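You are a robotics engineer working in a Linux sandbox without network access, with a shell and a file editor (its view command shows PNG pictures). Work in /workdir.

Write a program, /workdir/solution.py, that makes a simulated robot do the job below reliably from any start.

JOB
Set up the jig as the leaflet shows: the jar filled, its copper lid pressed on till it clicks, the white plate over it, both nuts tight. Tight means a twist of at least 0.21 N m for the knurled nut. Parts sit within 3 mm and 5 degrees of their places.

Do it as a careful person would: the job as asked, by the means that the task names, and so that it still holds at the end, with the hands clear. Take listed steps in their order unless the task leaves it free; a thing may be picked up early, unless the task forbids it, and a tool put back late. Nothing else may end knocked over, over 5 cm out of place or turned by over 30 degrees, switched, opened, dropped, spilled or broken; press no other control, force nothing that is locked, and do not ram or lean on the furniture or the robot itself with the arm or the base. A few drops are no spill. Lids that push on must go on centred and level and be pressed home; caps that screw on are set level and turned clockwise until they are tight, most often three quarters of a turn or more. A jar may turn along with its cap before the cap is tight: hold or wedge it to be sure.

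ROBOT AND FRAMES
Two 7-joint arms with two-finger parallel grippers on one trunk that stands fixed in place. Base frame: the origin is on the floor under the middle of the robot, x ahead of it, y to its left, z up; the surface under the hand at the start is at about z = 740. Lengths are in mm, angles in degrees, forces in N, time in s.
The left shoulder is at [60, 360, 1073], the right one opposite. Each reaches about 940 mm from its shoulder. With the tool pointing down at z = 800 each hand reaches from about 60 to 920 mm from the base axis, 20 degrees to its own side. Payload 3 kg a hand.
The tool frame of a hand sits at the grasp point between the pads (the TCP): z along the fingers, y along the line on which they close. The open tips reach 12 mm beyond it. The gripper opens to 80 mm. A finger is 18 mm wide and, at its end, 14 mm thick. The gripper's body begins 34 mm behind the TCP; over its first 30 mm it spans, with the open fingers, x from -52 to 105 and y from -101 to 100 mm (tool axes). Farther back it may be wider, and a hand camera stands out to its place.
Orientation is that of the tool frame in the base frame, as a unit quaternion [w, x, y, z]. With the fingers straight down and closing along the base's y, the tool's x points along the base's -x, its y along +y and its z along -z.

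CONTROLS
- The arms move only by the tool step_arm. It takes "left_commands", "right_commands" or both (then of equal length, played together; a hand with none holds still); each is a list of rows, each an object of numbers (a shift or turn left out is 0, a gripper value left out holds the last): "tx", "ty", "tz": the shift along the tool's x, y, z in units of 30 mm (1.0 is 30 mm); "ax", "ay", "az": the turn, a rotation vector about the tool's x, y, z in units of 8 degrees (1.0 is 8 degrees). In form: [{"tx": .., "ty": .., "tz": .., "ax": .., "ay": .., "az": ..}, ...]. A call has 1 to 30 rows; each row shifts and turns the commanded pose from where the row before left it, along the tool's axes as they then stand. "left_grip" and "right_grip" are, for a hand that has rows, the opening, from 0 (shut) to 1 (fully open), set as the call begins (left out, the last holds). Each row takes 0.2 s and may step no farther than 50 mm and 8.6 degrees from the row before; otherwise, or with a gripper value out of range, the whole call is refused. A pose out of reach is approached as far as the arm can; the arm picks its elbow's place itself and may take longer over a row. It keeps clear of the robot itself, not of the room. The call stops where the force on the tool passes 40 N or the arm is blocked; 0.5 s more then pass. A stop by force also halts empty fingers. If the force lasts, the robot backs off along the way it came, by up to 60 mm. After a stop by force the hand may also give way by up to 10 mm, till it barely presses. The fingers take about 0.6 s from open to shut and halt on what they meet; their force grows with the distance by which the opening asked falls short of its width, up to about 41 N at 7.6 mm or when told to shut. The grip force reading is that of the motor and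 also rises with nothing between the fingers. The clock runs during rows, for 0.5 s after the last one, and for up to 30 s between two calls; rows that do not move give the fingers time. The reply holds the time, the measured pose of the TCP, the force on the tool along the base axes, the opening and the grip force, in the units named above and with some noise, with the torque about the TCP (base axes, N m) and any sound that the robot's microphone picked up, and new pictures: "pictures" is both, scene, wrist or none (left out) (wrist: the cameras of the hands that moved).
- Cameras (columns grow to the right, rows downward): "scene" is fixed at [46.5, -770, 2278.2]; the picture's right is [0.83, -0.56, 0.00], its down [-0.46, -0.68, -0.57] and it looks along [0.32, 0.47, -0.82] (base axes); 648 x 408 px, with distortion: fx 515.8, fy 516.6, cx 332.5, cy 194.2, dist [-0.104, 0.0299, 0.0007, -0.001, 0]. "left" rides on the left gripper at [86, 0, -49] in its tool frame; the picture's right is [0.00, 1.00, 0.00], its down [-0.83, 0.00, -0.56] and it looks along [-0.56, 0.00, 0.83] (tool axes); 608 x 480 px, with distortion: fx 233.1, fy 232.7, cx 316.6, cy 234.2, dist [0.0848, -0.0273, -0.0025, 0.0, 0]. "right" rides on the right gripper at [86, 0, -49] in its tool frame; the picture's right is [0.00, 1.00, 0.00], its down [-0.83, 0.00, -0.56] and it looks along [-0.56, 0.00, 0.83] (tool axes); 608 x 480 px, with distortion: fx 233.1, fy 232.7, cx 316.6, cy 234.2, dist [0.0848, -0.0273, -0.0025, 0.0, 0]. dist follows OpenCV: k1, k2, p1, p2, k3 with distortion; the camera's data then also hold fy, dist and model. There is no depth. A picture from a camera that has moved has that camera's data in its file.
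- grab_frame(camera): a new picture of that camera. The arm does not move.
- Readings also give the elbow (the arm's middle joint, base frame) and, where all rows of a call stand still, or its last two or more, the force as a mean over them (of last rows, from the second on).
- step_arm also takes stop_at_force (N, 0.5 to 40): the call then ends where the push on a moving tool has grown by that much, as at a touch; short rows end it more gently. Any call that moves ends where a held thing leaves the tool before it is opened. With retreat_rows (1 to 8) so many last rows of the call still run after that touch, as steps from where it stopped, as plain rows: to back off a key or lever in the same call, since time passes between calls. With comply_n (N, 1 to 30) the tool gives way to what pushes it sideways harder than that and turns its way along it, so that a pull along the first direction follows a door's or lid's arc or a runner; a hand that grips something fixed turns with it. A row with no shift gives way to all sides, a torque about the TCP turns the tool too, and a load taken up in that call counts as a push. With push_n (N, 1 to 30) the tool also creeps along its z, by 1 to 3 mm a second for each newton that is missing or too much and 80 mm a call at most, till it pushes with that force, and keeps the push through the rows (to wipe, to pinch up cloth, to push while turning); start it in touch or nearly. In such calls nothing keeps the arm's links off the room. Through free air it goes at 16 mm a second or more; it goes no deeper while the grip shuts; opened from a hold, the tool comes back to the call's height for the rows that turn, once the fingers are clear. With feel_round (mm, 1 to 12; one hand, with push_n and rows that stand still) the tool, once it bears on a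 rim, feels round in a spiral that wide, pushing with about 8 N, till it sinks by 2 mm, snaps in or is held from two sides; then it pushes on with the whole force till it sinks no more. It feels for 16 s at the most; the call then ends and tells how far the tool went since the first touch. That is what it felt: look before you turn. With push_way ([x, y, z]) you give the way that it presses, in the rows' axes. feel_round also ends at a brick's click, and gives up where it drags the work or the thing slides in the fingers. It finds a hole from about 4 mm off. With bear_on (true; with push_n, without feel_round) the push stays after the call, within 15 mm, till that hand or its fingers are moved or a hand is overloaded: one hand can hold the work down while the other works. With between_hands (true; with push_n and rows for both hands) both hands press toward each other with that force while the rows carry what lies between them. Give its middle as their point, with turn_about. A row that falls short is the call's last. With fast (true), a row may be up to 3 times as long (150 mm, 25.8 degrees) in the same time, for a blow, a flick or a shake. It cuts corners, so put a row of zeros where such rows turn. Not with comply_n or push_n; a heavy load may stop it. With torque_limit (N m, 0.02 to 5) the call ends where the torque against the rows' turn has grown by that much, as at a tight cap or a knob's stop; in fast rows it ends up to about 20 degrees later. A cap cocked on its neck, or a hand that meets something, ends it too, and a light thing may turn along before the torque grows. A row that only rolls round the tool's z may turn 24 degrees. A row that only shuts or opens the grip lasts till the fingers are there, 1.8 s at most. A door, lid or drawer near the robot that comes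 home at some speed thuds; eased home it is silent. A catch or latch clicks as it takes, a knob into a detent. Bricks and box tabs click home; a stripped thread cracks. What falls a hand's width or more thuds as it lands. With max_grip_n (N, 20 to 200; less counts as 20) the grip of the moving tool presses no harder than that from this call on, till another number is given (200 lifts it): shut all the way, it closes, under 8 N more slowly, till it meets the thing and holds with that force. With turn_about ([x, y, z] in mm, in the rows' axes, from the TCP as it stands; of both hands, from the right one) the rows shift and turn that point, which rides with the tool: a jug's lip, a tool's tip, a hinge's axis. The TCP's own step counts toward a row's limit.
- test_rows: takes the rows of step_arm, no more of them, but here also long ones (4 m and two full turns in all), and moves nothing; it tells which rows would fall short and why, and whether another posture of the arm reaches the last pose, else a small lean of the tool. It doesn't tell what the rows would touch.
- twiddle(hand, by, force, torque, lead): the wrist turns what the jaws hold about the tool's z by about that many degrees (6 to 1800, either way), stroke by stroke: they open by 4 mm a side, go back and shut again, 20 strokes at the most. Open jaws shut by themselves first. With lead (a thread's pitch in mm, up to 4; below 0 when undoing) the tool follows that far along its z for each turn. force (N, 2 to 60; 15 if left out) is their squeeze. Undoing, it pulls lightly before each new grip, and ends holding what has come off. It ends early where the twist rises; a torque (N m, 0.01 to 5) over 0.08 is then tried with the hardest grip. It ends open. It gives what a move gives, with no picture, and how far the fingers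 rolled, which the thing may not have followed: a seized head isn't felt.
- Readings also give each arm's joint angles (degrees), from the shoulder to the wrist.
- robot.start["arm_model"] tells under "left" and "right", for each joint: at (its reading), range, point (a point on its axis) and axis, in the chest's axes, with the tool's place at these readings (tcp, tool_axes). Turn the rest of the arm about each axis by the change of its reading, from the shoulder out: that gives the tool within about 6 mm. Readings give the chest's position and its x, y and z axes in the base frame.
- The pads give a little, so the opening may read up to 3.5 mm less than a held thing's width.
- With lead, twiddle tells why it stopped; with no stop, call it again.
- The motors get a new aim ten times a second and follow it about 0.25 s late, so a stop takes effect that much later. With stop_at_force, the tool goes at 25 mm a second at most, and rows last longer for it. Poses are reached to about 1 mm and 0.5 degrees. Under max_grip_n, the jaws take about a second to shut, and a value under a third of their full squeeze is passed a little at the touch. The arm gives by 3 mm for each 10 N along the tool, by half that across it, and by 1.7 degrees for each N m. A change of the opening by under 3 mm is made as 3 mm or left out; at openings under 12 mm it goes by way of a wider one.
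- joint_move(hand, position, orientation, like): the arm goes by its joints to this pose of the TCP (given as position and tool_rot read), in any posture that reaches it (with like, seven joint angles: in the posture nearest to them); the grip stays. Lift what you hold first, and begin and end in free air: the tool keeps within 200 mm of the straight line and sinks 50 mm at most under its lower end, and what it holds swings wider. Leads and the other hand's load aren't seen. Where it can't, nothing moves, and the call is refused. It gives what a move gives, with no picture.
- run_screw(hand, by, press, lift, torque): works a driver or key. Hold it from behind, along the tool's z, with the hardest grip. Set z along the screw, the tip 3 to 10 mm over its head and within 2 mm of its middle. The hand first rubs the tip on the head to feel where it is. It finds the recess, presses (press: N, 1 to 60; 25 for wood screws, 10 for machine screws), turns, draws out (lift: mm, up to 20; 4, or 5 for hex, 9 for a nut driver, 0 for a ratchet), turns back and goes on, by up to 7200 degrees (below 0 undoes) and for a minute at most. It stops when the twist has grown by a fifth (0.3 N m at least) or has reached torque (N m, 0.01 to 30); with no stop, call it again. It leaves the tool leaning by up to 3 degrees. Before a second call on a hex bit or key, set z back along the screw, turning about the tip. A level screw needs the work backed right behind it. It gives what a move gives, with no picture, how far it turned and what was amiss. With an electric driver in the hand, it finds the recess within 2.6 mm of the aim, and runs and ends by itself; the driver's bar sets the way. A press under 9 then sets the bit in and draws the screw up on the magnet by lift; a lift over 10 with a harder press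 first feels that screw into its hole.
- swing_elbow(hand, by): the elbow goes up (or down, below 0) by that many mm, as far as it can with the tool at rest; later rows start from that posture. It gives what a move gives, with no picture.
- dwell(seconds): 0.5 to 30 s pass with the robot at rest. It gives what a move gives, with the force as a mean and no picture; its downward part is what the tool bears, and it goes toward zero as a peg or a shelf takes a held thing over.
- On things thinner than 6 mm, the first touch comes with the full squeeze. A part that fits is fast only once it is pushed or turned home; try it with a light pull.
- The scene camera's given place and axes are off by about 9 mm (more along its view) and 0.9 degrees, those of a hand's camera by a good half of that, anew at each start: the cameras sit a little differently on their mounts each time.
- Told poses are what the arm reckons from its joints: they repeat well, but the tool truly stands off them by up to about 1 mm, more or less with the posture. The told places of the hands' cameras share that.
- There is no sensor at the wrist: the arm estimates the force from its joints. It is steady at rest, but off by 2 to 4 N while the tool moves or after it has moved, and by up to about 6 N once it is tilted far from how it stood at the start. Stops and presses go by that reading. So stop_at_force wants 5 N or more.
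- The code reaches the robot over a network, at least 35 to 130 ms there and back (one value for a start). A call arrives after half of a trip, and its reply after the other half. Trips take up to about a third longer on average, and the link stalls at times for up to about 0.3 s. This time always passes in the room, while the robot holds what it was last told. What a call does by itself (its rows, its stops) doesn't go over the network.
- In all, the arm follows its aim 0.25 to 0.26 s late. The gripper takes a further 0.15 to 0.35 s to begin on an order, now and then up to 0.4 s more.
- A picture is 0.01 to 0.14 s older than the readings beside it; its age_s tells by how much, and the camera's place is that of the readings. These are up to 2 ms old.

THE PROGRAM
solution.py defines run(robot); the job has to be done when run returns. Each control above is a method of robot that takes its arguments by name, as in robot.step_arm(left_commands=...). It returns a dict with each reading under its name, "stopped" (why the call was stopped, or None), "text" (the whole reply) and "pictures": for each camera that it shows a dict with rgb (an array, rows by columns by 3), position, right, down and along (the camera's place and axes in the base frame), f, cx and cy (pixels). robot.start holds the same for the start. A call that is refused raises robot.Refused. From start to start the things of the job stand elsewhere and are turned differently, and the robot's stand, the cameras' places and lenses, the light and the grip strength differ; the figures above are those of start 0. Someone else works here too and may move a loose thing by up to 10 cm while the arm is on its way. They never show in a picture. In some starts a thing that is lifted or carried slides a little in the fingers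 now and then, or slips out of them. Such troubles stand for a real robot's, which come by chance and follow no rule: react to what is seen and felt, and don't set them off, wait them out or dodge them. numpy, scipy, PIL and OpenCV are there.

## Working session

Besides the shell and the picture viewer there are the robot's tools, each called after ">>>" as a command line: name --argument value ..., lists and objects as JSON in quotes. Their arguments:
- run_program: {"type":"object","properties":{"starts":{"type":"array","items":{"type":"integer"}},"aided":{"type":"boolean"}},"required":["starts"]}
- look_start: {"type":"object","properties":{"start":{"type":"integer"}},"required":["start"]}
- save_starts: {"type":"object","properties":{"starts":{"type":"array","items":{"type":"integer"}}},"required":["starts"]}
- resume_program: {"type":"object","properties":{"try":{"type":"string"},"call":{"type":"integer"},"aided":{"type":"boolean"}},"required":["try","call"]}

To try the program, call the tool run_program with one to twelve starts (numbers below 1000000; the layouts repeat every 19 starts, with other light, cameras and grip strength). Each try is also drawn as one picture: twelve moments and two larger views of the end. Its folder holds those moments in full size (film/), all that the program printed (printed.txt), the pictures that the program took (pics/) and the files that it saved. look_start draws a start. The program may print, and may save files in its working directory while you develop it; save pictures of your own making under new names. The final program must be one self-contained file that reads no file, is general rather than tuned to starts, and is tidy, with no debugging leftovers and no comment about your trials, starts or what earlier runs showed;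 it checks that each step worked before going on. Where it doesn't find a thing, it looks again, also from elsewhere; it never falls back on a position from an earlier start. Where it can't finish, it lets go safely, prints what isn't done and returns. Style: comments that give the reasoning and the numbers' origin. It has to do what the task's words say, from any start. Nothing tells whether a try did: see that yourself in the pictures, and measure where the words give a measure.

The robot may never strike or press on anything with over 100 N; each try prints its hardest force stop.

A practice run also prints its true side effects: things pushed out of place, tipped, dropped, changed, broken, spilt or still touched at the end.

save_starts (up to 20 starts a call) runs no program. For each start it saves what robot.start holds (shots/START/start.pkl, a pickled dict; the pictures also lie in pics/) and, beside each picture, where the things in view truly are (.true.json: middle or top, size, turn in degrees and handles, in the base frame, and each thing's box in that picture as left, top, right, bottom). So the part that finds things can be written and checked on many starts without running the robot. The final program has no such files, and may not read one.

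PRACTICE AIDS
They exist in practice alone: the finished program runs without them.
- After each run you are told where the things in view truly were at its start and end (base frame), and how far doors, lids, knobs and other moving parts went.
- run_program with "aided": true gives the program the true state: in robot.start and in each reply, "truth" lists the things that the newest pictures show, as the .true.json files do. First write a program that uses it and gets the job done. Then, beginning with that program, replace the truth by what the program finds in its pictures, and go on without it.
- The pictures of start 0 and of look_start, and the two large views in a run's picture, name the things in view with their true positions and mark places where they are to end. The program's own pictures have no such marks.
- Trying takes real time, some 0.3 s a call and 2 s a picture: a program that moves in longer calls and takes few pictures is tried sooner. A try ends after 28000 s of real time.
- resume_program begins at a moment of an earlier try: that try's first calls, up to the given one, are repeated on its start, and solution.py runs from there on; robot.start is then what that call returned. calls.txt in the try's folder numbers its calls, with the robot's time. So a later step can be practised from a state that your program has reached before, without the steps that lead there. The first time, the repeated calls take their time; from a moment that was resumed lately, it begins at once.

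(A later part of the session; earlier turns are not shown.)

```bash
cd /workdir && cat src/p1.py src/p2.py
```

```text
"""Set up the hold-down jig: ring, jar, three bundles, lid, spacers, plate, washers, nuts.

Lengths are in mm, angles in degrees, forces in N, all in the robot's base frame.
"""
import itertools

import cv2
import numpy as np
from scipy.ndimage import gaussian_filter1d, map_coordinates
from scipy.optimize import least_squares
from scipy.spatial import cKDTree
from scipy.spatial.transform import Rotation

# ---------------------------------------------------------------------------
# Sizes. The parts are the same at every start; they were measured with the
# calibrated hand cameras and with the jaws. Heights count from the floor.
# ---------------------------------------------------------------------------
TABLE = 740.0
BASE_HALF = (78.5, 125.5)       # the jig's black base, half sizes
BASE_TOP = TABLE + 12
DISC_RADIUS, DISC_TOP = 54.5, TABLE + 16
POST_Y, POST_RADIUS, SHOULDER = 96.0, 10.0, TABLE + 137.5
STUD_RADIUS, STUD_TOP = 4.0, TABLE + 196

# radius and height of the round parts
SIZE = {"ring": (67.0, 18.0), "jar": (54.5, 142.0), "bundle": (21.0, 110.0),
        "lid": (55.5, 14.0), "spacer": (10.0, 25.0), "washer": (12.0, 8.0),
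        "nut": (15.0, 17.0)}
RING_WALL = 11.2
PLATE_HALF, PLATE_THICK, REST_HEIGHT = (120.0, 29.0), 10.0, 14.0

UP = np.array([0.0, 0.0, 1.0])
CAMERA_IN_TOOL = np.array([86.0, 0.0, -49.0])


class Failed(Exception):
    """A step could not be done."""


# ---------------------------------------------------------------------------
# Geometry
# ---------------------------------------------------------------------------
def turn(vector):
    """Rotation matrix of a rotation vector in degrees."""
    return Rotation.from_rotvec(np.asarray(vector, float), degrees=True).as_matrix()


def heading(yaw):
    return np.array([np.cos(np.radians(yaw)), np.sin(np.radians(yaw)), 0.0])


def tool_axes(yaw, pitch=0.0):
    """Fingers down. The camera looks along heading(yaw); pitch leans the fingers that way."""
    return turn([0, 0, yaw]) @ turn([0, -pitch, 0]) @ np.diag([-1.0, 1.0, -1.0])


def at(point, z):
    return np.array([point[0], point[1], z], float)


def apart(a, b):
    """Distance over the table."""
    return float(np.hypot(a[0] - b[0], a[1] - b[1]))


def unit(v):
    v = np.asarray(v, float)
    return v / (np.linalg.norm(v, axis=-1, keepdims=True) + 1e-9)


def wrap(angle, period=360.0):
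    return (angle + period / 2) % period - period / 2


# An edge is three arrays: its points, its tangents and the directions to its outside.
def line(a, b, outside, n):
    a, b = np.asarray(a, float), np.asarray(b, float)
    steps = (np.arange(n)[:, None] + 0.5) / n
    return a + steps * (b - a), np.tile(unit(b - a), (n, 1)), np.tile(unit(outside), (n, 1))


def circle(centre, radius, n, first=0.0, last=360.0, axes=np.eye(3)):
    a = np.radians(first + (last - first) * (np.arange(n) + 0.5) / n)
    out = np.c_[np.cos(a), np.sin(a), 0 * a] @ axes.T
    return centre + radius * out, np.c_[-np.sin(a), np.cos(a), 0 * a] @ axes.T, out


def join(*edges):
    return tuple(np.vstack(part) for part in zip(*edges))


def tube(foot, radius, height):
    """Points about 5 mm apart on an upright tube."""
    ring = circle(foot, radius, int(max(8, 1.3 * radius)))[0]
    return np.vstack([ring + z * UP for z in np.linspace(0, height, int(height / 7) + 2)])


def block(foot, half, height, yaw):
    """Points about 5 mm apart on the top of a low block."""
    a, b = (np.linspace(-h, h, int(h / 2.5) + 1) for h in half)
    return (foot + height * UP + a[:, None, None] * heading(yaw) + b[:, None] * heading(yaw + 90)).reshape(-1, 3)


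# ---------------------------------------------------------------------------
# Pictures
# ---------------------------------------------------------------------------
class View:
    """One picture of a hand camera, with the camera's place corrected by its mount."""

    def __init__(self, picture, mount=np.zeros(6), opening=80.0):
        self.picture, self.opening = picture, opening
        self.rgb = picture["rgb"].astype(np.float32)
        self.told_place = np.array(picture["position"], float)
        told = np.array([picture["right"], picture["down"], picture["along"]], float).T
        self.told_axes = Rotation.from_matrix(told).as_matrix()
        self.focal = np.array([picture["f"], picture.get("fy", picture["f"])])
        self.centre = np.array([picture["cx"], picture["cy"]])
        self.dist = np.array(picture.get("dist", np.zeros(5)), float)
        self.grey = self.rgb.mean(2)
        self.maps = {}
        self.set_mount(mount)

    def set_mount(self, mount):
        """mount: the shift (mm) and the turn (degrees) of the camera, in its own axes."""
        self.place = self.told_place + self.told_axes @ mount[:3]
        self.axes = self.told_axes @ turn(mount[3:])
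        self.mount, self.fingers = mount, None

    def project(self, points):
        c = (np.asarray(points, float) - self.place) @ self.axes
        depth = np.maximum(c[..., 2], 1.0)
        x, y = c[..., 0] / depth, c[..., 1] / depth
        k1, k2, p1, p2, k3 = self.dist
        r2 = np.minimum(x * x + y * y, 3.2)     # the lens model folds back beyond the corners
        gain = 1 + r2 * (k1 + r2 * (k2 + r2 * k3))
        u = x * gain + 2 * p1 * x * y + p2 * (r2 + 2 * x * x)
        v = y * gain + p1 * (r2 + 2 * y * y) + 2 * p2 * x * y
        return np.stack([u, v], -1) * self.focal + self.centre

    def rays(self, pixels):
        lens = np.array([[self.focal[0], 0, self.centre[0]],
                         [0, self.focal[1], self.centre[1]], [0, 0, 1]])
        flat = cv2.undistortPointsIter(np.asarray(pixels, float).reshape(-1, 1, 2), lens,
                                       self.dist, None, None, (3, 30, 1e-6)).reshape(-1, 2)
        return unit(np.c_[flat, np.ones(len(flat))] @ self.axes.T)

    def inside(self, pixels, margin=4):
        rows, columns = self.grey.shape
        u, v = pixels[..., 0], pixels[..., 1]
        return (u > margin) & (v > margin) & (u < columns - 1 - margin) & (v < rows - 1 - margin)

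    def hidden(self, pixels):
        """Which pixels the hand's own fingers fill."""
        if self.fingers is None:
            self.fingers = np.zeros(self.grey.shape, np.uint8)
            own = in_tool_frame(self.picture, self.picture["rgb"][:1, :1], self.mount)
            for side, boxes in itertools.product((1, -1), FINGER_OUTLINE):
                corners = [(x, side * (self.opening / 2 + y), z) for (z, inner, outer) in boxes
                           for x in (-11.5, 11.5) for y in (inner, outer)]
                cv2.fillConvexPoly(self.fingers, cv2.convexHull(own.project(corners).astype(np.int32)), 1)
            self.fingers[-25:] = 1      # the edge of the gripper's body
        rows, columns = self.grey.shape
        return self.fingers[np.clip(pixels[..., 1], 0, rows - 1).astype(int),
                            np.clip(pixels[..., 0], 0, columns - 1).astype(int)] > 0


# A finger's tip and its slanting root: (tool z, inner and outer side past half the opening).
FINGER_OUTLINE = (((10, -1, 15), (-8, -1, 15)), ((-7, 5, 18), (-30, 12, 34)), ((-28, 12, 34), (-45, 12, 50)))


def sample(image, pixels):
    return map_coordinates(image, [pixels[..., 1], pixels[..., 0]], order=1, mode="nearest")


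def normals(view, edge):
    """Where an edge falls in the picture, and its outward normals there."""
    points, tangents, outsides = edge
    pixels = view.project(points)
    t = unit(view.project(points + 0.2 * tangents) - pixels)
    n = np.c_[-t[:, 1], t[:, 0]]
    n *= np.sign(np.sum(n * (view.project(points + 0.2 * outsides) - pixels), 1))[:, None]
    return pixels, n


def find_edge(view, image, edge, sign, reach):
    """Search across an edge for the steepest step within `reach` pixels.

    sign is +1 where the image rises toward the outside, -1 where it falls, 0 for either.
    Gives the places found, the normals and the steepness (per pixel; 0 where there is none).
    """
    pixels, n = normals(view, edge)
    t = np.c_[n[:, 1], -n[:, 0]]
    s = np.arange(-reach - 2, reach + 2.01, 0.5)
    grid = (pixels[:, None, None] + s[None, :, None, None] * n[:, None, None]
            + np.array([-1.0, 0.0, 1.0])[None, None, :, None] * t[:, None, None])
    slope = 2 * gaussian_filter1d(sample(image, grid).mean(2), 1.4, axis=1, order=1, mode="nearest")
    slope = slope * sign if sign else np.abs(slope)
    k = np.argmax(slope[:, 4:-4], 1) + 4
    i = np.arange(len(k))
    before, peak, after = slope[i, k - 1], slope[i, k], slope[i, k + 1]
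    between = np.clip(0.25 * (before - after) / np.minimum(before - 2 * peak + after, -1e-9), -0.5, 0.5)
    valid = (peak >= before) & (peak >= after) & view.inside(pixels)
    return pixels + (s[k] + between)[:, None] * n, n, peak * valid


def misfit(view, edge, found):
    """How far (pixels) the places found lie outside the edge."""
    return np.sum((found[0] - view.project(edge[0])) * found[1], 1)


def top_view(view, image, grid, z):
    """The picture as seen from straight above on the plane at height z, and where it is valid."""
    pixels = view.project(np.dstack([grid, np.full(grid.shape[:2], z)])).astype(np.float32)
    return cv2.remap(image, pixels[..., 0], pixels[..., 1], cv2.INTER_LINEAR), pixels


def table_grid(x_range, y_range, step):
    return np.dstack(np.meshgrid(np.arange(*x_range, step), np.arange(*y_range, step), indexing="ij"))


def kernel_grid(half, step):
    n = int(half / step)
    return table_grid((-n * step, n * step + 1e-6), (-n * step, n * step + 1e-6), step)


# ---------------------------------------------------------------------------
# The jig, and how each camera sits on its mount
# ---------------------------------------------------------------------------
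WORK_X, WORK_Y = (440.0, 1100.0), (-700.0, 700.0)    # all that the arms can reach on the table


class Jig:
    def __init__(self, x, y, yaw, rise=0.0):
        self.centre, self.yaw, self.rise = np.array([x, y, 0.0]), yaw, rise
        self.front, self.side = -heading(yaw), heading(yaw + 90)

    def post(self, side):
        """side is +1 for the left post and -1 for the right one."""
        return self.centre + side * POST_Y * self.side

    def edges(self, eye):
        """The steps between black and pale that show the jig from `eye`, with their signs."""
        edges = []
        # The base's top edges are rounded; their outline runs about 2 mm under its top.
        middle = at(self.centre, BASE_TOP - 2 + self.rise)
        for out, along, (a, b) in ((self.front, self.side, BASE_HALF), (self.side, self.front, BASE_HALF[::-1])):
            for sign in (1, -1):
                m = middle + sign * a * out
                edges.append((line(m - (b - 8) * along, m + (b - 8) * along, sign * out, 24), 1,
                              (eye - m) @ (sign * out) < -10))
        far = np.degrees(np.arctan2(*(self.centre - eye)[1::-1]))
        edges.append((circle(at(self.centre, DISC_TOP + self.rise), DISC_RADIUS, 40, far - 110, far + 110), -1, True))
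        return edges


def spot_jig(view):
    """The jig's rough place from one picture: a dark oblong with a pale disc in its middle."""
    step = 4.0
    grid, k = table_grid(WORK_X, WORK_Y, step), kernel_grid(150, step)
    flat, pixels = top_view(view, np.log(view.grey + 10), grid, BASE_TOP)
    seen = view.inside(pixels)
    flat = np.where(seen, flat, np.median(flat[seen])).astype(np.float32)
    best = (0.0, None)
    for yaw in range(-45, 46, 3):
        x, y = k @ heading(yaw)[:2], k @ heading(yaw + 90)[:2]
        black = (abs(x) < BASE_HALF[0]) & (abs(y) < BASE_HALF[1]) & (np.hypot(x, y) > DISC_RADIUS)
        score = cv2.matchTemplate(flat, 1 - black.astype(np.float32), cv2.TM_CCOEFF_NORMED)
        i, j = np.unravel_index(np.argmax(score), score.shape)
        if score[i, j] > best[0]:
            best = (score[i, j], Jig(*grid[i + len(k) // 2, j + len(k) // 2], yaw))
    return best


def pad_edges(opening=80.0):
    """Outline of the two black pads in the tool frame, as the hand's own camera sees it."""
    edges = []
    for side in (1, -1):
        def p(x, y, z):
            return np.array([x, side * (opening / 2 + y), z])
        edges += [line(p(10, 2, 8), p(10, 6.5, 8), [0, 0, 1], 10),
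                  line(p(10.2, 8.22, 6), p(10.8, 8.12, -5), [0, side, 0], 14),
                  line(p(7, 7.45, -7), p(-5, 7.45, -7), [0, side, 0], 10),
                  line(p(-7, 1.5, -7), p(-7, 6, -7), [-1, 0, 0], 8)]
    return join(*edges)


def in_tool_frame(picture, rgb, mount=np.zeros(6)):
    """The same camera, but placed in the tool frame (the axes that the task gives)."""
    sin, cos = 0.5625, 0.8268
    return View(dict(picture, rgb=rgb, position=CAMERA_IN_TOOL, right=[0, 1, 0],
                     down=[-cos, 0, -sin], along=[-sin, 0, cos]), mount)


def calibrate(pictures):
    """Find a camera's mount, and the jig, from pictures of the jig taken all round it.

    The pads (10 cm from the lens) mostly tell the camera's shift, the jig (30 cm) its turn.
    Gives the mount, the jig, and the share of the edges that fit within a pixel.
    """
    # Only the fingers stay put from picture to picture, so the median shows them alone.
    own = in_tool_frame(pictures[0], np.median([p["rgb"] for p in pictures], 0))
    pads = pad_edges()
    soft = cv2.GaussianBlur(np.log(own.grey + 10), (0, 0), 1.5)
    _, n = normals(own, pads)
    # The mount is off by some 5 mm, more along the view: try shifts to three times that.
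    shifts = np.array(list(itertools.product(np.arange(-14, 14.1), np.arange(-14, 14.1), np.arange(-20, 21, 2))))
    pixels = own.project(pads[0] - (shifts @ own.axes.T)[:, None])
    contrast = np.minimum(sample(soft, pixels + 2.5 * n) - sample(soft, pixels - 2.5 * n), 0.6).mean(1)
    mount = np.r_[shifts[np.argmax(contrast)], 0, 0, 0]

    views = [View(p, mount) for p in pictures]
    spots = sorted((spot_jig(v) for v in views), key=lambda s: -s[0])[:3]
    x = np.r_[mount, np.median([[*j.centre[:2], j.yaw] for _, j in spots], 0), 0, 0, np.zeros(3 * len(views))]

    def unpack(x):
        own.set_mount(x[:6])
        for view, slip in zip(views, x[11:].reshape(-1, 3)):
            view.set_mount(x[:6])
            view.place = view.place + slip
        jig = Jig(*x[6:10])
        return [(own, pads, 1, True)] + [(v, *e) for v in views for e in jig.edges(v.told_place)]

    for reach in (7, 4, 2, 2):
        found = [find_edge(v, v.grey, edge, sign, reach) for v, edge, sign, _ in unpack(x)]
        used = [(f[2] > 4) & m[3] for f, m in zip(found, unpack(x))]

        def errors(x):
            # x[10]: blur and gamma move every edge toward the dark side by the same few tenths of a pixel.
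            return np.concatenate([(misfit(v, edge, f) - sign * x[10])[ok]
                                   for (v, edge, sign, _), f, ok in zip(unpack(x), found, used)])

        def residuals(x):
            e, scale = errors(x), reach / 5
            # Each told pose is off by a few tenths of a mm; edge points on one line err together.
            return np.r_[np.sign(e) * scale * np.sqrt(np.log1p((e / scale) ** 2)), 1.5 * x[11:], 0.3 * x[9]]

        x = least_squares(residuals, x, max_nfev=8).x
    wanted = sum(len(f[2]) * m[3] for f, m in zip(found, unpack(x)))
    calibrate.dbg = x, unpack, found, used
    return x[:6], Jig(*x[6:10]), np.sum(np.abs(errors(x)) < 1) / wanted
```

```bash
cd /workdir && cat src/p3.py
```

```text
# ---------------------------------------------------------------------------
# Finding the parts
# ---------------------------------------------------------------------------
COLOUR = {"ring": "blue", "jar": "copper", "lid": "copper", "bundle": "purple", "spacer": "dark",
          "washer": "dark", "nut": "brass", "plate": "white"}
HOLE_RADIUS = 4.6


class Part:
    """A part standing upright: the middle of its foot, and for the plate its long way."""

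    def __init__(self, kind, foot, yaw=0.0):
        self.kind, self.foot, self.yaw = kind, np.array(foot, float), yaw
        self.radius, self.height = SIZE.get(kind, (PLATE_HALF[0], PLATE_THICK))

    def __str__(self):
        return f"{self.kind} at ({self.foot[0]:.0f}, {self.foot[1]:.0f})"

    def surface(self):
        """Points on the part, for keeping the hand clear of it."""
        if self.kind == "plate":
            return block(self.foot, PLATE_HALF, self.height, self.yaw)
        radii = {"jar": (self.radius, self.radius - 2), "ring": (self.radius, self.radius - RING_WALL)}
        return np.vstack([tube(self.foot, r, self.height) for r in radii.get(self.kind, np.arange(self.radius, 0, -8))])

    def covers(self, points, margin=0.0):
        d = np.asarray(points)[..., :2] - self.foot[:2]
        if self.kind != "plate":
            return np.linalg.norm(d, axis=-1) < self.radius + margin
        return ((abs(d @ heading(self.yaw)[:2]) < PLATE_HALF[0] + margin)
                & (abs(d @ heading(self.yaw + 90)[:2]) < PLATE_HALF[1] + margin))


def colour_map(view, name):
    """How much of a colour each pixel shows, about 0 for none and 1 for a part of that colour.

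    Light and colour cast differ, so colours are taken relative to the grey table. Then the logs
    of red/green and blue/green are: ring -0.5, 0.3; lid 0.47, -0.18; jar floor 0.31, -0.16;
    nut 0.17, -0.5; bundle 0.25, 0.5. The log of brightness is -0.9 for black parts and 0.34
    for the plate.
    """
    if not view.maps:
        flat, pixels = top_view(view, view.rgb, table_grid((530, 930), (-500, 560), 8.0), TABLE)
        table = flat[view.inside(pixels) & ~view.hidden(pixels)]
        if len(table) < 100:
            table = view.rgb[:300:4, ::4].reshape(-1, 3)
        # Most of what is darker than the table's upper third is shadow or jig.
        low, high = np.percentile(table.sum(1), (50, 80))
        grey = np.median(table[(table.sum(1) >= low) & (table.sum(1) <= high)], 0)
        r, g, b = cv2.split(cv2.GaussianBlur(view.rgb, (0, 0), 0.7) / grey.astype(np.float32) + 0.08)
        u, v, bright = np.log(r / g), np.log(b / g), (r + g + b) / 3.24
        neutral = np.clip(2 - np.hypot(u, v) / 0.13, 0, 1)
        view.maps = {"blue": -u / 0.45,
                     "purple": np.minimum(u / 0.15, v / 0.35),
                     "copper": np.minimum.reduce([u / 0.28, (0.06 - v) / 0.15, (u + 0.6 * v) / 0.15]),
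                     "brass": np.minimum((-v - u) / 0.3, -v / 0.4),
                     "dark": (0.9 - bright) / 0.45 * neutral,
                     "white": (bright - 1) / 0.3 * neutral,
                     "solid": (0.9 - bright) / 0.45 + np.clip(v, 0, None),
                     "bright": bright}
    return view.maps[name]


def mean_top_view(views, name, grid, z):
    """The mean over the views: only what truly lies at height z comes out at full strength."""
    total, weight = np.zeros(grid.shape[:2], np.float32), np.full(grid.shape[:2], 1e-3, np.float32)
    for view in views:
        flat, pixels = top_view(view, np.clip(colour_map(view, name), 0, 1), grid, z)
        drop = view.place[2] - z
        steep = drop / np.sqrt(drop ** 2 + np.sum((grid - view.place[:2]) ** 2, -1))
        w = (view.inside(pixels) & ~view.hidden(pixels)) * steep ** 2
        total += w * flat
        weight += w
    return total / weight * (weight > 0.15)


def band_mean(image, step, inner, outer, mask=None):
    """The mean of an image between two radii round each of its cells."""
    r = np.linalg.norm(kernel_grid(outer, step), axis=-1)
    k = ((r >= inner) & (r <= outer)).astype(np.float32)
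    mask = np.ones_like(image) if mask is None else mask.astype(np.float32)
    return cv2.filter2D(image * mask, -1, k) / np.maximum(cv2.filter2D(mask, -1, k), 0.3 * k.sum())


def peaks(score, grid, least, spacing, most=6):
    score, found = score.copy(), []
    while len(found) < most and score.max() > least:
        i = np.unravel_index(np.argmax(score), score.shape)
        found.append((float(score[i]), grid[i]))
        score[np.linalg.norm(grid - grid[i], axis=-1) < spacing] = -1
    return found


def silhouette(foot, radius, height, eye):
    """The outline of an upright cylinder: the far part of its top, the near part of its foot, its sides."""
    away = np.degrees(np.arctan2(foot[1] - eye[1], foot[0] - eye[0]))
    spread = np.degrees(np.arccos(-min(radius / max(apart(foot, eye), 1e-3), 0.999)))
    n = int(np.clip(radius, 14, 40))
    top = foot + height * UP
    sides = [line(foot + radius * out, top + radius * out, out, int(np.clip(height / 4, 2, 10)))
             for out in (heading(away - spread), heading(away + spread))]
    return (circle(top, radius, n, away - spread, away + spread),
            circle(foot, radius, n, away + spread, away + 360 - spread), join(*sides))


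def inward(edge):
    return edge[0], edge[1], -edge[2]


def outline(part, eye):
    """The edges that show a part from `eye`, each with the colour that ends there."""
    foot, radius, height, colour = part.foot, part.radius, part.height, COLOUR[part.kind]
    top = foot + height * UP
    if part.kind == "plate":
        along, across = heading(part.yaw), heading(part.yaw + 90)
        edges = []
        for s in (1, -1):
            edges.append(inward(circle(top + s * POST_Y * along, HOLE_RADIUS, 24)))
            for out, way, (a, b) in ((along, across, PLATE_HALF), (across, along, PLATE_HALF[::-1])):
                m = top + s * a * out
                edges.append(line(m - (b - 6) * way, m + (b - 6) * way, s * out, int(b / 4)))
        return [(join(*edges), "bright")]
    if part.kind == "jar":      # clear, but for its copper floor and the glint along its rim
        return [(circle(foot + JAR_FLOOR * UP, radius - 1.5, 40), colour),
                (join(circle(top, radius + 0.3, 50), inward(circle(top, radius - 2.3, 50))), "bright")]
    if part.kind == "lid":      # its flange hides its wall
        return [(circle(top - UP, radius - 0.5, 70), colour)]
    if part.kind == "bundle":   # loose wrappers above and below a round white band
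        wrappers = [silhouette(foot + z * UP, WR, 24, eye)[2] for z in (14, 72)]
        low, high = (silhouette(foot + z * UP, BAND[2], 1, eye)[1] for z in BAND[:2])
        return [(join(*wrappers), "solid"),
                (join((low[0], low[1], 0 * low[2] - UP), (high[0], high[1], 0 * high[2] + UP)), "bright")]
    if part.kind == "nut":      # a knurled head on a narrow collar 5 mm high
        return [(join(*silhouette(foot + 5 * UP, radius - 0.4, height - 5, eye)), colour),
                (inward(circle(top, STUD_RADIUS + 0.2, 20)), "bright")]
    edges = silhouette(foot, radius, height, eye)
    if part.kind == "ring":
        away = np.degrees(np.arctan2(foot[1] - eye[1], foot[0] - eye[0]))
        edges += (inward(circle(top, radius - RING_WALL, 30, away + 100, away + 260)),
                  inward(circle(foot, radius - RING_WALL, 30, away - 80, away + 80)))
    return [(join(*edges), colour)]


JAR_FLOOR = 4.0
BAND = [44, 66, 22]
WR = 19.5


def fit_part(part, views, reach=5.0, z_doubt=0.7):
    """Lay a part's outline on the views. Gives the part as fitted and the share of its outline seen.

    reach is how far (mm) it may lie from where it is thought to be, z_doubt the doubt in its height.
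    """
    def unpack(x):
        guess = Part(part.kind, x[:3], x[3])
        return [(v, *e) for v in views for e in outline(guess, v.place)]

    x = start = np.r_[part.foot, part.yaw, 0.0]
    for mm in (reach, reach / 2, 1.0, 1.0):
        found, used, seen = [], [], 0
        for view, edge, colour in unpack(x):
            pixels = np.clip(mm * view.focal[0] / np.linalg.norm(view.place - x[:3]), 1.5, 14)
            found.append(find_edge(view, colour_map(view, colour), edge, -1, pixels))
            clear = view.inside(found[-1][0]) & ~view.hidden(found[-1][0])
            used.append(clear & (found[-1][2] > (0.02 if part.kind == "jar" else 0.045)))
            seen += clear.sum()

        def errors(x):      # x[4]: blur moves every edge out or in alike
            return np.concatenate([(misfit(v, edge, f) - x[4])[ok] for (v, edge, _), f, ok in zip(unpack(x), found, used)])

        def residuals(x):
            e, scale = errors(x), max(mm / 3, 0.6)
            doubts = np.array([30, 30, z_doubt / 2, 20, 0.3])
            return np.r_[np.sign(e) * scale * np.sqrt(np.log1p((e / scale) ** 2)), (x - start) / doubts]

        x = least_squares(residuals, x, max_nfev=6).x
    fit_part.dbg = x, errors(x)
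    return Part(part.kind, x[:3], x[3]), np.sum(np.abs(errors(x)) < 1.2) / max(seen, 20)


class Leaflet:
    """The leaflet's board, found as the plane of printed features behind the jig."""

    def __init__(self, views, jig):
        sift, matcher = cv2.SIFT_create(contrastThreshold=0.02), cv2.BFMatcher()
        features, points = [], []
        for view in views:
            keys, looks = sift.detectAndCompute(np.clip(150 * colour_map(view, "bright"), 0, 255).astype(np.uint8), None)
            if len(keys) > 1:
                features.append((view.place, view.rays([k.pt for k in keys]), looks))
        for (p, rays_p, looks_p), (q, rays_q, looks_q) in itertools.combinations(features, 2):
            for best, second in matcher.knnMatch(looks_p, looks_q, k=2):
                a, b = rays_p[best.queryIdx], rays_q[best.trainIdx]
                if best.distance < 0.75 * second.distance and a @ b < 0.985:    # 10 degrees of parallax
                    s, t = np.linalg.lstsq(np.c_[a, -b], q - p, rcond=None)[0]
                    if s > 0 and np.linalg.norm(p + s * a - q - t * b) < 4:
                        points.append(p + s * a)
        points = np.array(points).reshape(-1, 3)
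        points = points[(points[:, 2] > TABLE + 10) & (points[:, 0] > jig.centre[0]) & (points[:, 0] < 1300)]
        self.points, inliers = np.zeros((0, 3)), []
        rng = np.random.default_rng(0)
        for _ in range(300 * (len(points) >= 30)):
            a, b, c = points[rng.choice(len(points), 3, replace=False)]
            normal = unit(np.cross(b - a, c - a))
            near = points[abs((points - a) @ normal) < 5]
            if abs(normal[2]) < 0.8 and len(near) > len(inliers):
                inliers = near
        if len(inliers) < 30:
            return
        middle = inliers.mean(0)
        normal = np.linalg.svd(inliers - middle, full_matrices=False)[2][2]
        level = unit(np.cross(UP, normal))
        rise = np.cross(normal, level)
        # The outermost print lies up to 30 mm inside the board's edges.
        s0, s1 = np.percentile((inliers - middle) @ level, (1, 99)) + (-35, 35)
        foot = middle - rise * (middle[2] - TABLE) / rise[2]
        self.points = np.array([foot + s * level + t * rise for s in np.arange(s0, s1 + 5, 8)
                                for t in np.arange(0, LEAFLET_LENGTH, 8)])
        self.dbg = len(points), len(inliers), foot + s0 * level, foot + s1 * level, np.degrees(np.arccos(rise[2]))

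    def covers(self, points):
        if not len(self.points):
            return np.zeros(points.shape[:-1], bool)
        return cKDTree(self.points[:, :2]).query(points[..., :2], distance_upper_bound=8)[0] < 8


LEAFLET_LENGTH = 330.0


def spot_parts(views, kind, area, free):
    """Likely places of one kind of part standing on the table, best first, with scores of 0 to 1."""
    step = 2.0
    grid = table_grid(*area, step)
    free, name = free(grid), COLOUR[kind]

    def level(height):
        return mean_top_view(views, name, grid, TABLE + height)

    if kind == "plate":
        flat, k, best = level(REST_HEIGHT + PLATE_THICK), kernel_grid(140, step), []
        for yaw in range(0, 180, 3):
            shape = Part(kind, (0, 0, 0), yaw)
            inner, outer = shape.covers(k), shape.covers(k, 14) & ~shape.covers(k, 3)
            score = cv2.filter2D(flat, -1, (inner / inner.sum() - outer / outer.sum()).astype(np.float32))
            best += [(s, Part(kind, at(p, TABLE + REST_HEIGHT), yaw)) for s, p in peaks(score * free, grid, 0.4, 100, 1)]
        return sorted(best, key=lambda b: -b[0])[:1]
    radius = SIZE[kind][0]
    if kind == "ring":
        flat = level(12)
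        score = band_mean(flat, step, radius - 10, radius - 1) - band_mean(flat, step, 0, radius - 22)
    elif kind == "bundle":      # purple above and below its white band
        score = np.sqrt(np.prod([np.maximum(band_mean(level(h), step, 0, radius - 3), 0) for h in (22, 88)], 0))
    else:
        flat = level({"jar": JAR_FLOOR, "spacer": 12}.get(kind, SIZE[kind][1] / 2))
        score = band_mean(flat, step, 0, radius - 1) - band_mean(flat, step, radius + 8, radius + 16, free)
    return [(s, Part(kind, at(p, TABLE))) for s, p in peaks(score * free, grid, 0.15, 1.7 * radius)]


def views_of(point, views, most=5):
    """The nearest of the views that show a point."""
    shown = [v for v in views if v.inside(v.project(point), 10) and not v.hidden(v.project(point))]
    return sorted(shown, key=lambda v: np.linalg.norm(v.place - point))[:most]


# Least colour score, and least share of the outline seen, for a find to count. True parts
# reach about 1.5 times these; shadows, bolts and print stay under them.
ENOUGH = {"ring": (0.5, 0.45), "jar": (0.3, 0.35), "lid": (0.5, 0.4), "bundle": (0.35, 0.4),
          "plate": (0.45, 0.45), "nut": (0.5, 0.5), "spacer": (0.45, 0.55), "washer": (0.45, 0.65)}
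ALIKE = (("ring",), ("lid", "jar"), ("plate",), ("bundle",), ("nut",), ("spacer", "washer"))


def find_parts(views, area, taken, wanted):
    """The parts standing in an area. taken(grid) masks what is known; wanted counts each kind."""
    found = []

    def free(grid):
        return ~np.any([taken(grid)] + [p.covers(grid, 1) for p in found], 0)

    for kinds in ALIKE:
        if not any(wanted[k] for k in kinds):
            continue
        fits = []
        for kind in kinds:      # kinds of one colour compete for a place by their outlines
            for score, guess in spot_parts(views, kind, area, free):
                near = views_of(guess.foot, views)
                if score > ENOUGH[kind][0] and len(near) >= 2:
                    part, share = fit_part(guess, near, 7)
                    if share > ENOUGH[kind][1]:
                        fits.append((share + score / 4, part))
        claimed = []
        for _, part in sorted(fits, key=lambda f: -f[0]):
            if not any(p.covers(part.foot, 5) for p in claimed):
                claimed.append(part)
                if sum(p.kind == part.kind for p in found) < wanted[part.kind]:
                    found.append(part)
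    return found


def still_there(part, view):
    """Whether a part's colour shows at its place; None if this view cannot tell."""
    if part.kind == "plate":
        points = part.foot + part.height * UP + np.outer([-110, -60, 0, 60, 110], heading(part.yaw))
    else:
        radius, heights = {"ring": (61, [12]), "jar": (42, [JAR_FLOOR]), "lid": (42, [10]),
                           "bundle": (12, [22, 88])}.get(part.kind, (7, [0.7 * part.height]))
        points = np.vstack([circle(part.foot + z * UP, radius, 12)[0] for z in heights])
    pixels = view.project(points)
    if not np.all(view.inside(pixels) & ~view.hidden(pixels)):
        return None
    colour = "solid" if part.kind in ("spacer", "washer") else COLOUR[part.kind]
    return np.mean(np.clip(sample(colour_map(view, colour), pixels), 0, 1)) > 0.3


def label_way(jar, views):
    """The way the jar's label faces, from the purple stripe along the label's top."""
    angles = np.arange(0, 360, 2.0)
    total, weight = np.zeros(len(angles)), np.full(len(angles), 1e-3)
    for view in views:
        points, _, out = circle(jar.foot + STRIPE * UP, jar.radius, len(angles), -1, 359)
        pixels = view.project(points)
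        facing = np.abs(np.sum(unit(view.place - points) * out, 1)) * (view.inside(pixels) & ~view.hidden(pixels))
        total += facing * np.clip(sample(colour_map(view, "purple"), pixels), 0, 1)
        weight += facing
    purple = total / weight
    label_way.dbg = purple
    fit = [np.sum((np.minimum(purple, 0.5) - 0.25)[abs(wrap(angles - a)) <= STRIPE_HALF]) for a in angles]
    return angles[np.argmax(gaussian_filter1d(fit, 1.5, mode="wrap"))]


STRIPE, STRIPE_HALF = 86.0, 41.0
```

```bash
cd /workdir && cat src/p4.py
```

```text
# ---------------------------------------------------------------------------
# The arms
# ---------------------------------------------------------------------------
TIP = 12.0                      # the finger tips reach this far past the TCP
TRAVEL = STUD_TOP + 35          # at this height of the TCP an empty hand clears the studs
STILL = [{}]


class Arm:
    """One arm. step_arm's rows are relative, so the pose last asked for is kept here."""

    def __init__(self, robot, name):
        self.robot, self.name, self.side = robot, name, 1 if name == "left" else -1
        self.shoulder = np.array([60.0, 360.0 * self.side, 1073.0])
        self.mid_yaw = -60.0 * self.side    # the last joint turns 140 degrees either way from here
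        self.mount, self.jig, self.stud = np.zeros(6), None, None
        self.read(robot.start)
        self.anchor()

    def read(self, reply):
        w, x, y, z = reply[self.name + "_tool_rot"]
        self.axes = Rotation.from_quat([x, y, z, w]).as_matrix()
        self.position = np.array(reply[self.name + "_position"], float)
        self.force = np.array(reply[self.name + "_ft_force"], float)
        self.torque = np.array(reply[self.name + "_wrist_torque"], float)
        self.width = reply[self.name + "_gripper_width"]
        self.stopped, self.text = reply.get("stopped"), reply.get("text", "")

    def anchor(self):
        """Take the measured pose as the one asked for: so it is after a stop or a felt move."""
        self.aim, self.aim_axes = self.position.copy(), self.axes
        yaw, _, lean = Rotation.from_matrix(self.axes @ tool_axes(0).T).as_euler("ZXY", degrees=True)
        self.yaw, self.pitch = self.mid_yaw + wrap(yaw - self.mid_yaw), -lean

    def play(self, rows, opening=None, **options):
        options[self.name + "_commands"] = rows
        if opening is not None:
            options[self.name + "_grip"] = float(np.clip(opening / 80, 0, 1))
        self.read(self.robot.step_arm(**options))

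    def rows_to(self, position, yaw, pitch, step):
        """A straight line. The yaw is not wrapped, so that the wrist stays within its range."""
        n = int(max(np.linalg.norm(position - self.aim) / step,
                    np.hypot(yaw - self.yaw, pitch - self.pitch) / 6.5)) + 1
        rows, axes = [], self.aim_axes
        for share in np.arange(1, n + 1) / n:
            following = tool_axes(self.yaw + share * (yaw - self.yaw), self.pitch + share * (pitch - self.pitch))
            shift = axes.T @ (position - self.aim) / n / 30
            spin = Rotation.from_matrix(axes.T @ following).as_rotvec(degrees=True) / 8
            rows.append(dict(zip(("tx", "ty", "tz", "ax", "ay", "az"), map(float, [*shift, *spin]))))
            axes = following
        return rows

    def move(self, position, yaw=None, pitch=None, step=35.0, opening=None, **options):
        """Go there in a straight line. Gives False if something stopped the arm on its way."""
        position = np.array(position, float)
        yaw, pitch = self.yaw if yaw is None else yaw, self.pitch if pitch is None else pitch
        rows, start = self.rows_to(position, yaw, pitch, step), self.aim
        turning = abs(yaw - self.yaw) + abs(pitch - self.pitch) > 1
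        while rows:
            self.play(rows[:30], opening, **options)
            rows = rows[30:]
            if self.stopped or "out of reach" in self.text:
                if turning or "stop_at_force" not in options:
                    self.anchor()
                else:       # after a touch the aim lies on the line, as far as the tool got
                    way = unit(position - start)
                    self.aim = start + way * ((self.position - start) @ way)
                    self.aim_axes, self.yaw, self.pitch = tool_axes(yaw, pitch), yaw, pitch
                return False
        self.aim, self.aim_axes, self.yaw, self.pitch = position, tool_axes(yaw, pitch), yaw, pitch
        return True

    def settle(self, position=None):
        """In free air: take out what the pose still misses by (friction leaves up to 1 mm)."""
        position, yaw, pitch = self.aim if position is None else position, self.yaw, self.pitch
        if np.linalg.norm(position - self.aim) > 0.05:
            self.move(position)
        for _ in range(3):
            skew = np.degrees(Rotation.from_matrix(self.axes.T @ tool_axes(yaw, pitch)).magnitude())
            if apart(self.position, position) < 0.3 and abs(self.position[2] - position[2]) < 1 and skew < 0.4:
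                break
            self.aim, self.aim_axes = self.position.copy(), self.axes
            self.move(position, yaw, pitch)

    def lower(self, z, force=7.0):
        """Go straight down to z, unless something is touched first. Gives True at a touch."""
        return not self.move(at(self.aim, z), step=4.0, stop_at_force=force)

    def rise(self, z):
        if self.aim[2] < z - 0.5:
            self.move(at(self.aim, z), step=25.0)

    def jaws(self, opening, force=200.0):
        self.play(STILL, opening, max_grip_n=force)
        return self.width

    def look(self):
        return View(self.robot.grab_frame(camera=self.name)["pictures"][self.name], self.mount, self.width)

    def spare_reach(self, position, axes):
        """How far the arm is from being stretched out.

        By the robot's arm_model the last joint lies 207 mm behind the TCP and 88 mm to the side
        of the wrist, and the wrist gets at most 719 mm from the shoulder.
        """
        d = position - 207 * axes[:, 2] - self.shoulder
        along = d @ axes[:, 2]
        return 719 - np.hypot(np.linalg.norm(d - along * axes[:, 2]) - 88, along)

    def yaws(self, step):
        return self.mid_yaw + np.arange(-135, 135.1, step)


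def hand_boxes(opening):
    """The hand as boxes in the tool frame (low and high corner), the four of the fingers first."""
    w = opening / 2
    return np.array([[[-9.5, w, -6], [9.5, w + 14.5, TIP]], [[-9.5, -w - 14.5, -6], [9.5, -w, TIP]],
                     [[-10, w, -14], [10, w + 20, -6]], [[-10, -w - 20, -14], [10, -w, -6]],
                     [[-11, w + 5, -34], [11, w + 27, -14]], [[-11, -w - 27, -34], [11, -w - 5, -14]],
                     [[-26, -101, -175], [26, 101, -35]],       # body
                     [[-56, -18, -88], [-25, 18, -40]],         # block opposite the camera
                     [[25, -20, -120], [110, 20, -46]],         # camera and its bracket
                     [[-48, -48, -280], [48, 48, -105]],        # flange
                     [[-110, -110, -290], [110, 110, -150]]])   # wrist, however it stands


def clearances(position, axes, opening, obstacles):
    """The gaps from the fingers, and from the rest of the hand, to the obstacles or the table."""
    boxes = hand_boxes(opening)
    lowest = position[2] + np.minimum(boxes[:, 0] * axes[2], boxes[:, 1] * axes[2]).sum(1)
    # What lies lower than the finger tips is not in their way.
    local = (obstacles[obstacles[:, 2] > min(lowest[0] - 0.5, lowest[6:].min() - 6)] - position) @ axes
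    gap = np.maximum(boxes[:, 0, None] - local, local - boxes[:, 1, None])
    gaps = (np.linalg.norm(np.maximum(gap, 0), axis=2) + np.minimum(gap.max(2), 0)).min(1, initial=50)
    return gaps[:6].min(), np.minimum(gaps, lowest - TABLE)[6:].min()


class Grip:
    """How a part is held: the TCP's offset from its foot (in axes that turn with the yaw)."""

    def __init__(self, arm, yaw, pitch, offset, opening, release):
        self.arm, self.yaw, self.pitch = arm, yaw, pitch
        self.offset, self.opening, self.release = np.array(offset, float), opening, release

    def tcp(self, foot, yaw=None):
        return foot + turn([0, 0, self.yaw if yaw is None else yaw]) @ self.offset

    def cost(self, foot, yaw, opening, obstacles, top):
        """How awkward the pose is, on its way straight down from `top`; infinite if it cannot be."""
        position, axes = self.tcp(foot, yaw), tool_axes(yaw, self.pitch)
        spare = min(self.arm.spare_reach(p, axes) for p in (position, at(position, top)))
        swing = abs(yaw - self.arm.mid_yaw)
        if spare < 5 or swing > 138:
            return np.inf
        fingers, body = clearances(position, axes, opening, obstacles)
        if fingers < 1 or body < 5:
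            return np.inf
        return (max(10 / fingers - 1, 0) + max(18 / (body - 3) - 1, 0) + max(30 / spare - 1, 0)
                + 0.15 * abs(self.pitch) + (swing / 110) ** 4 + 0.002 * abs(yaw))
```

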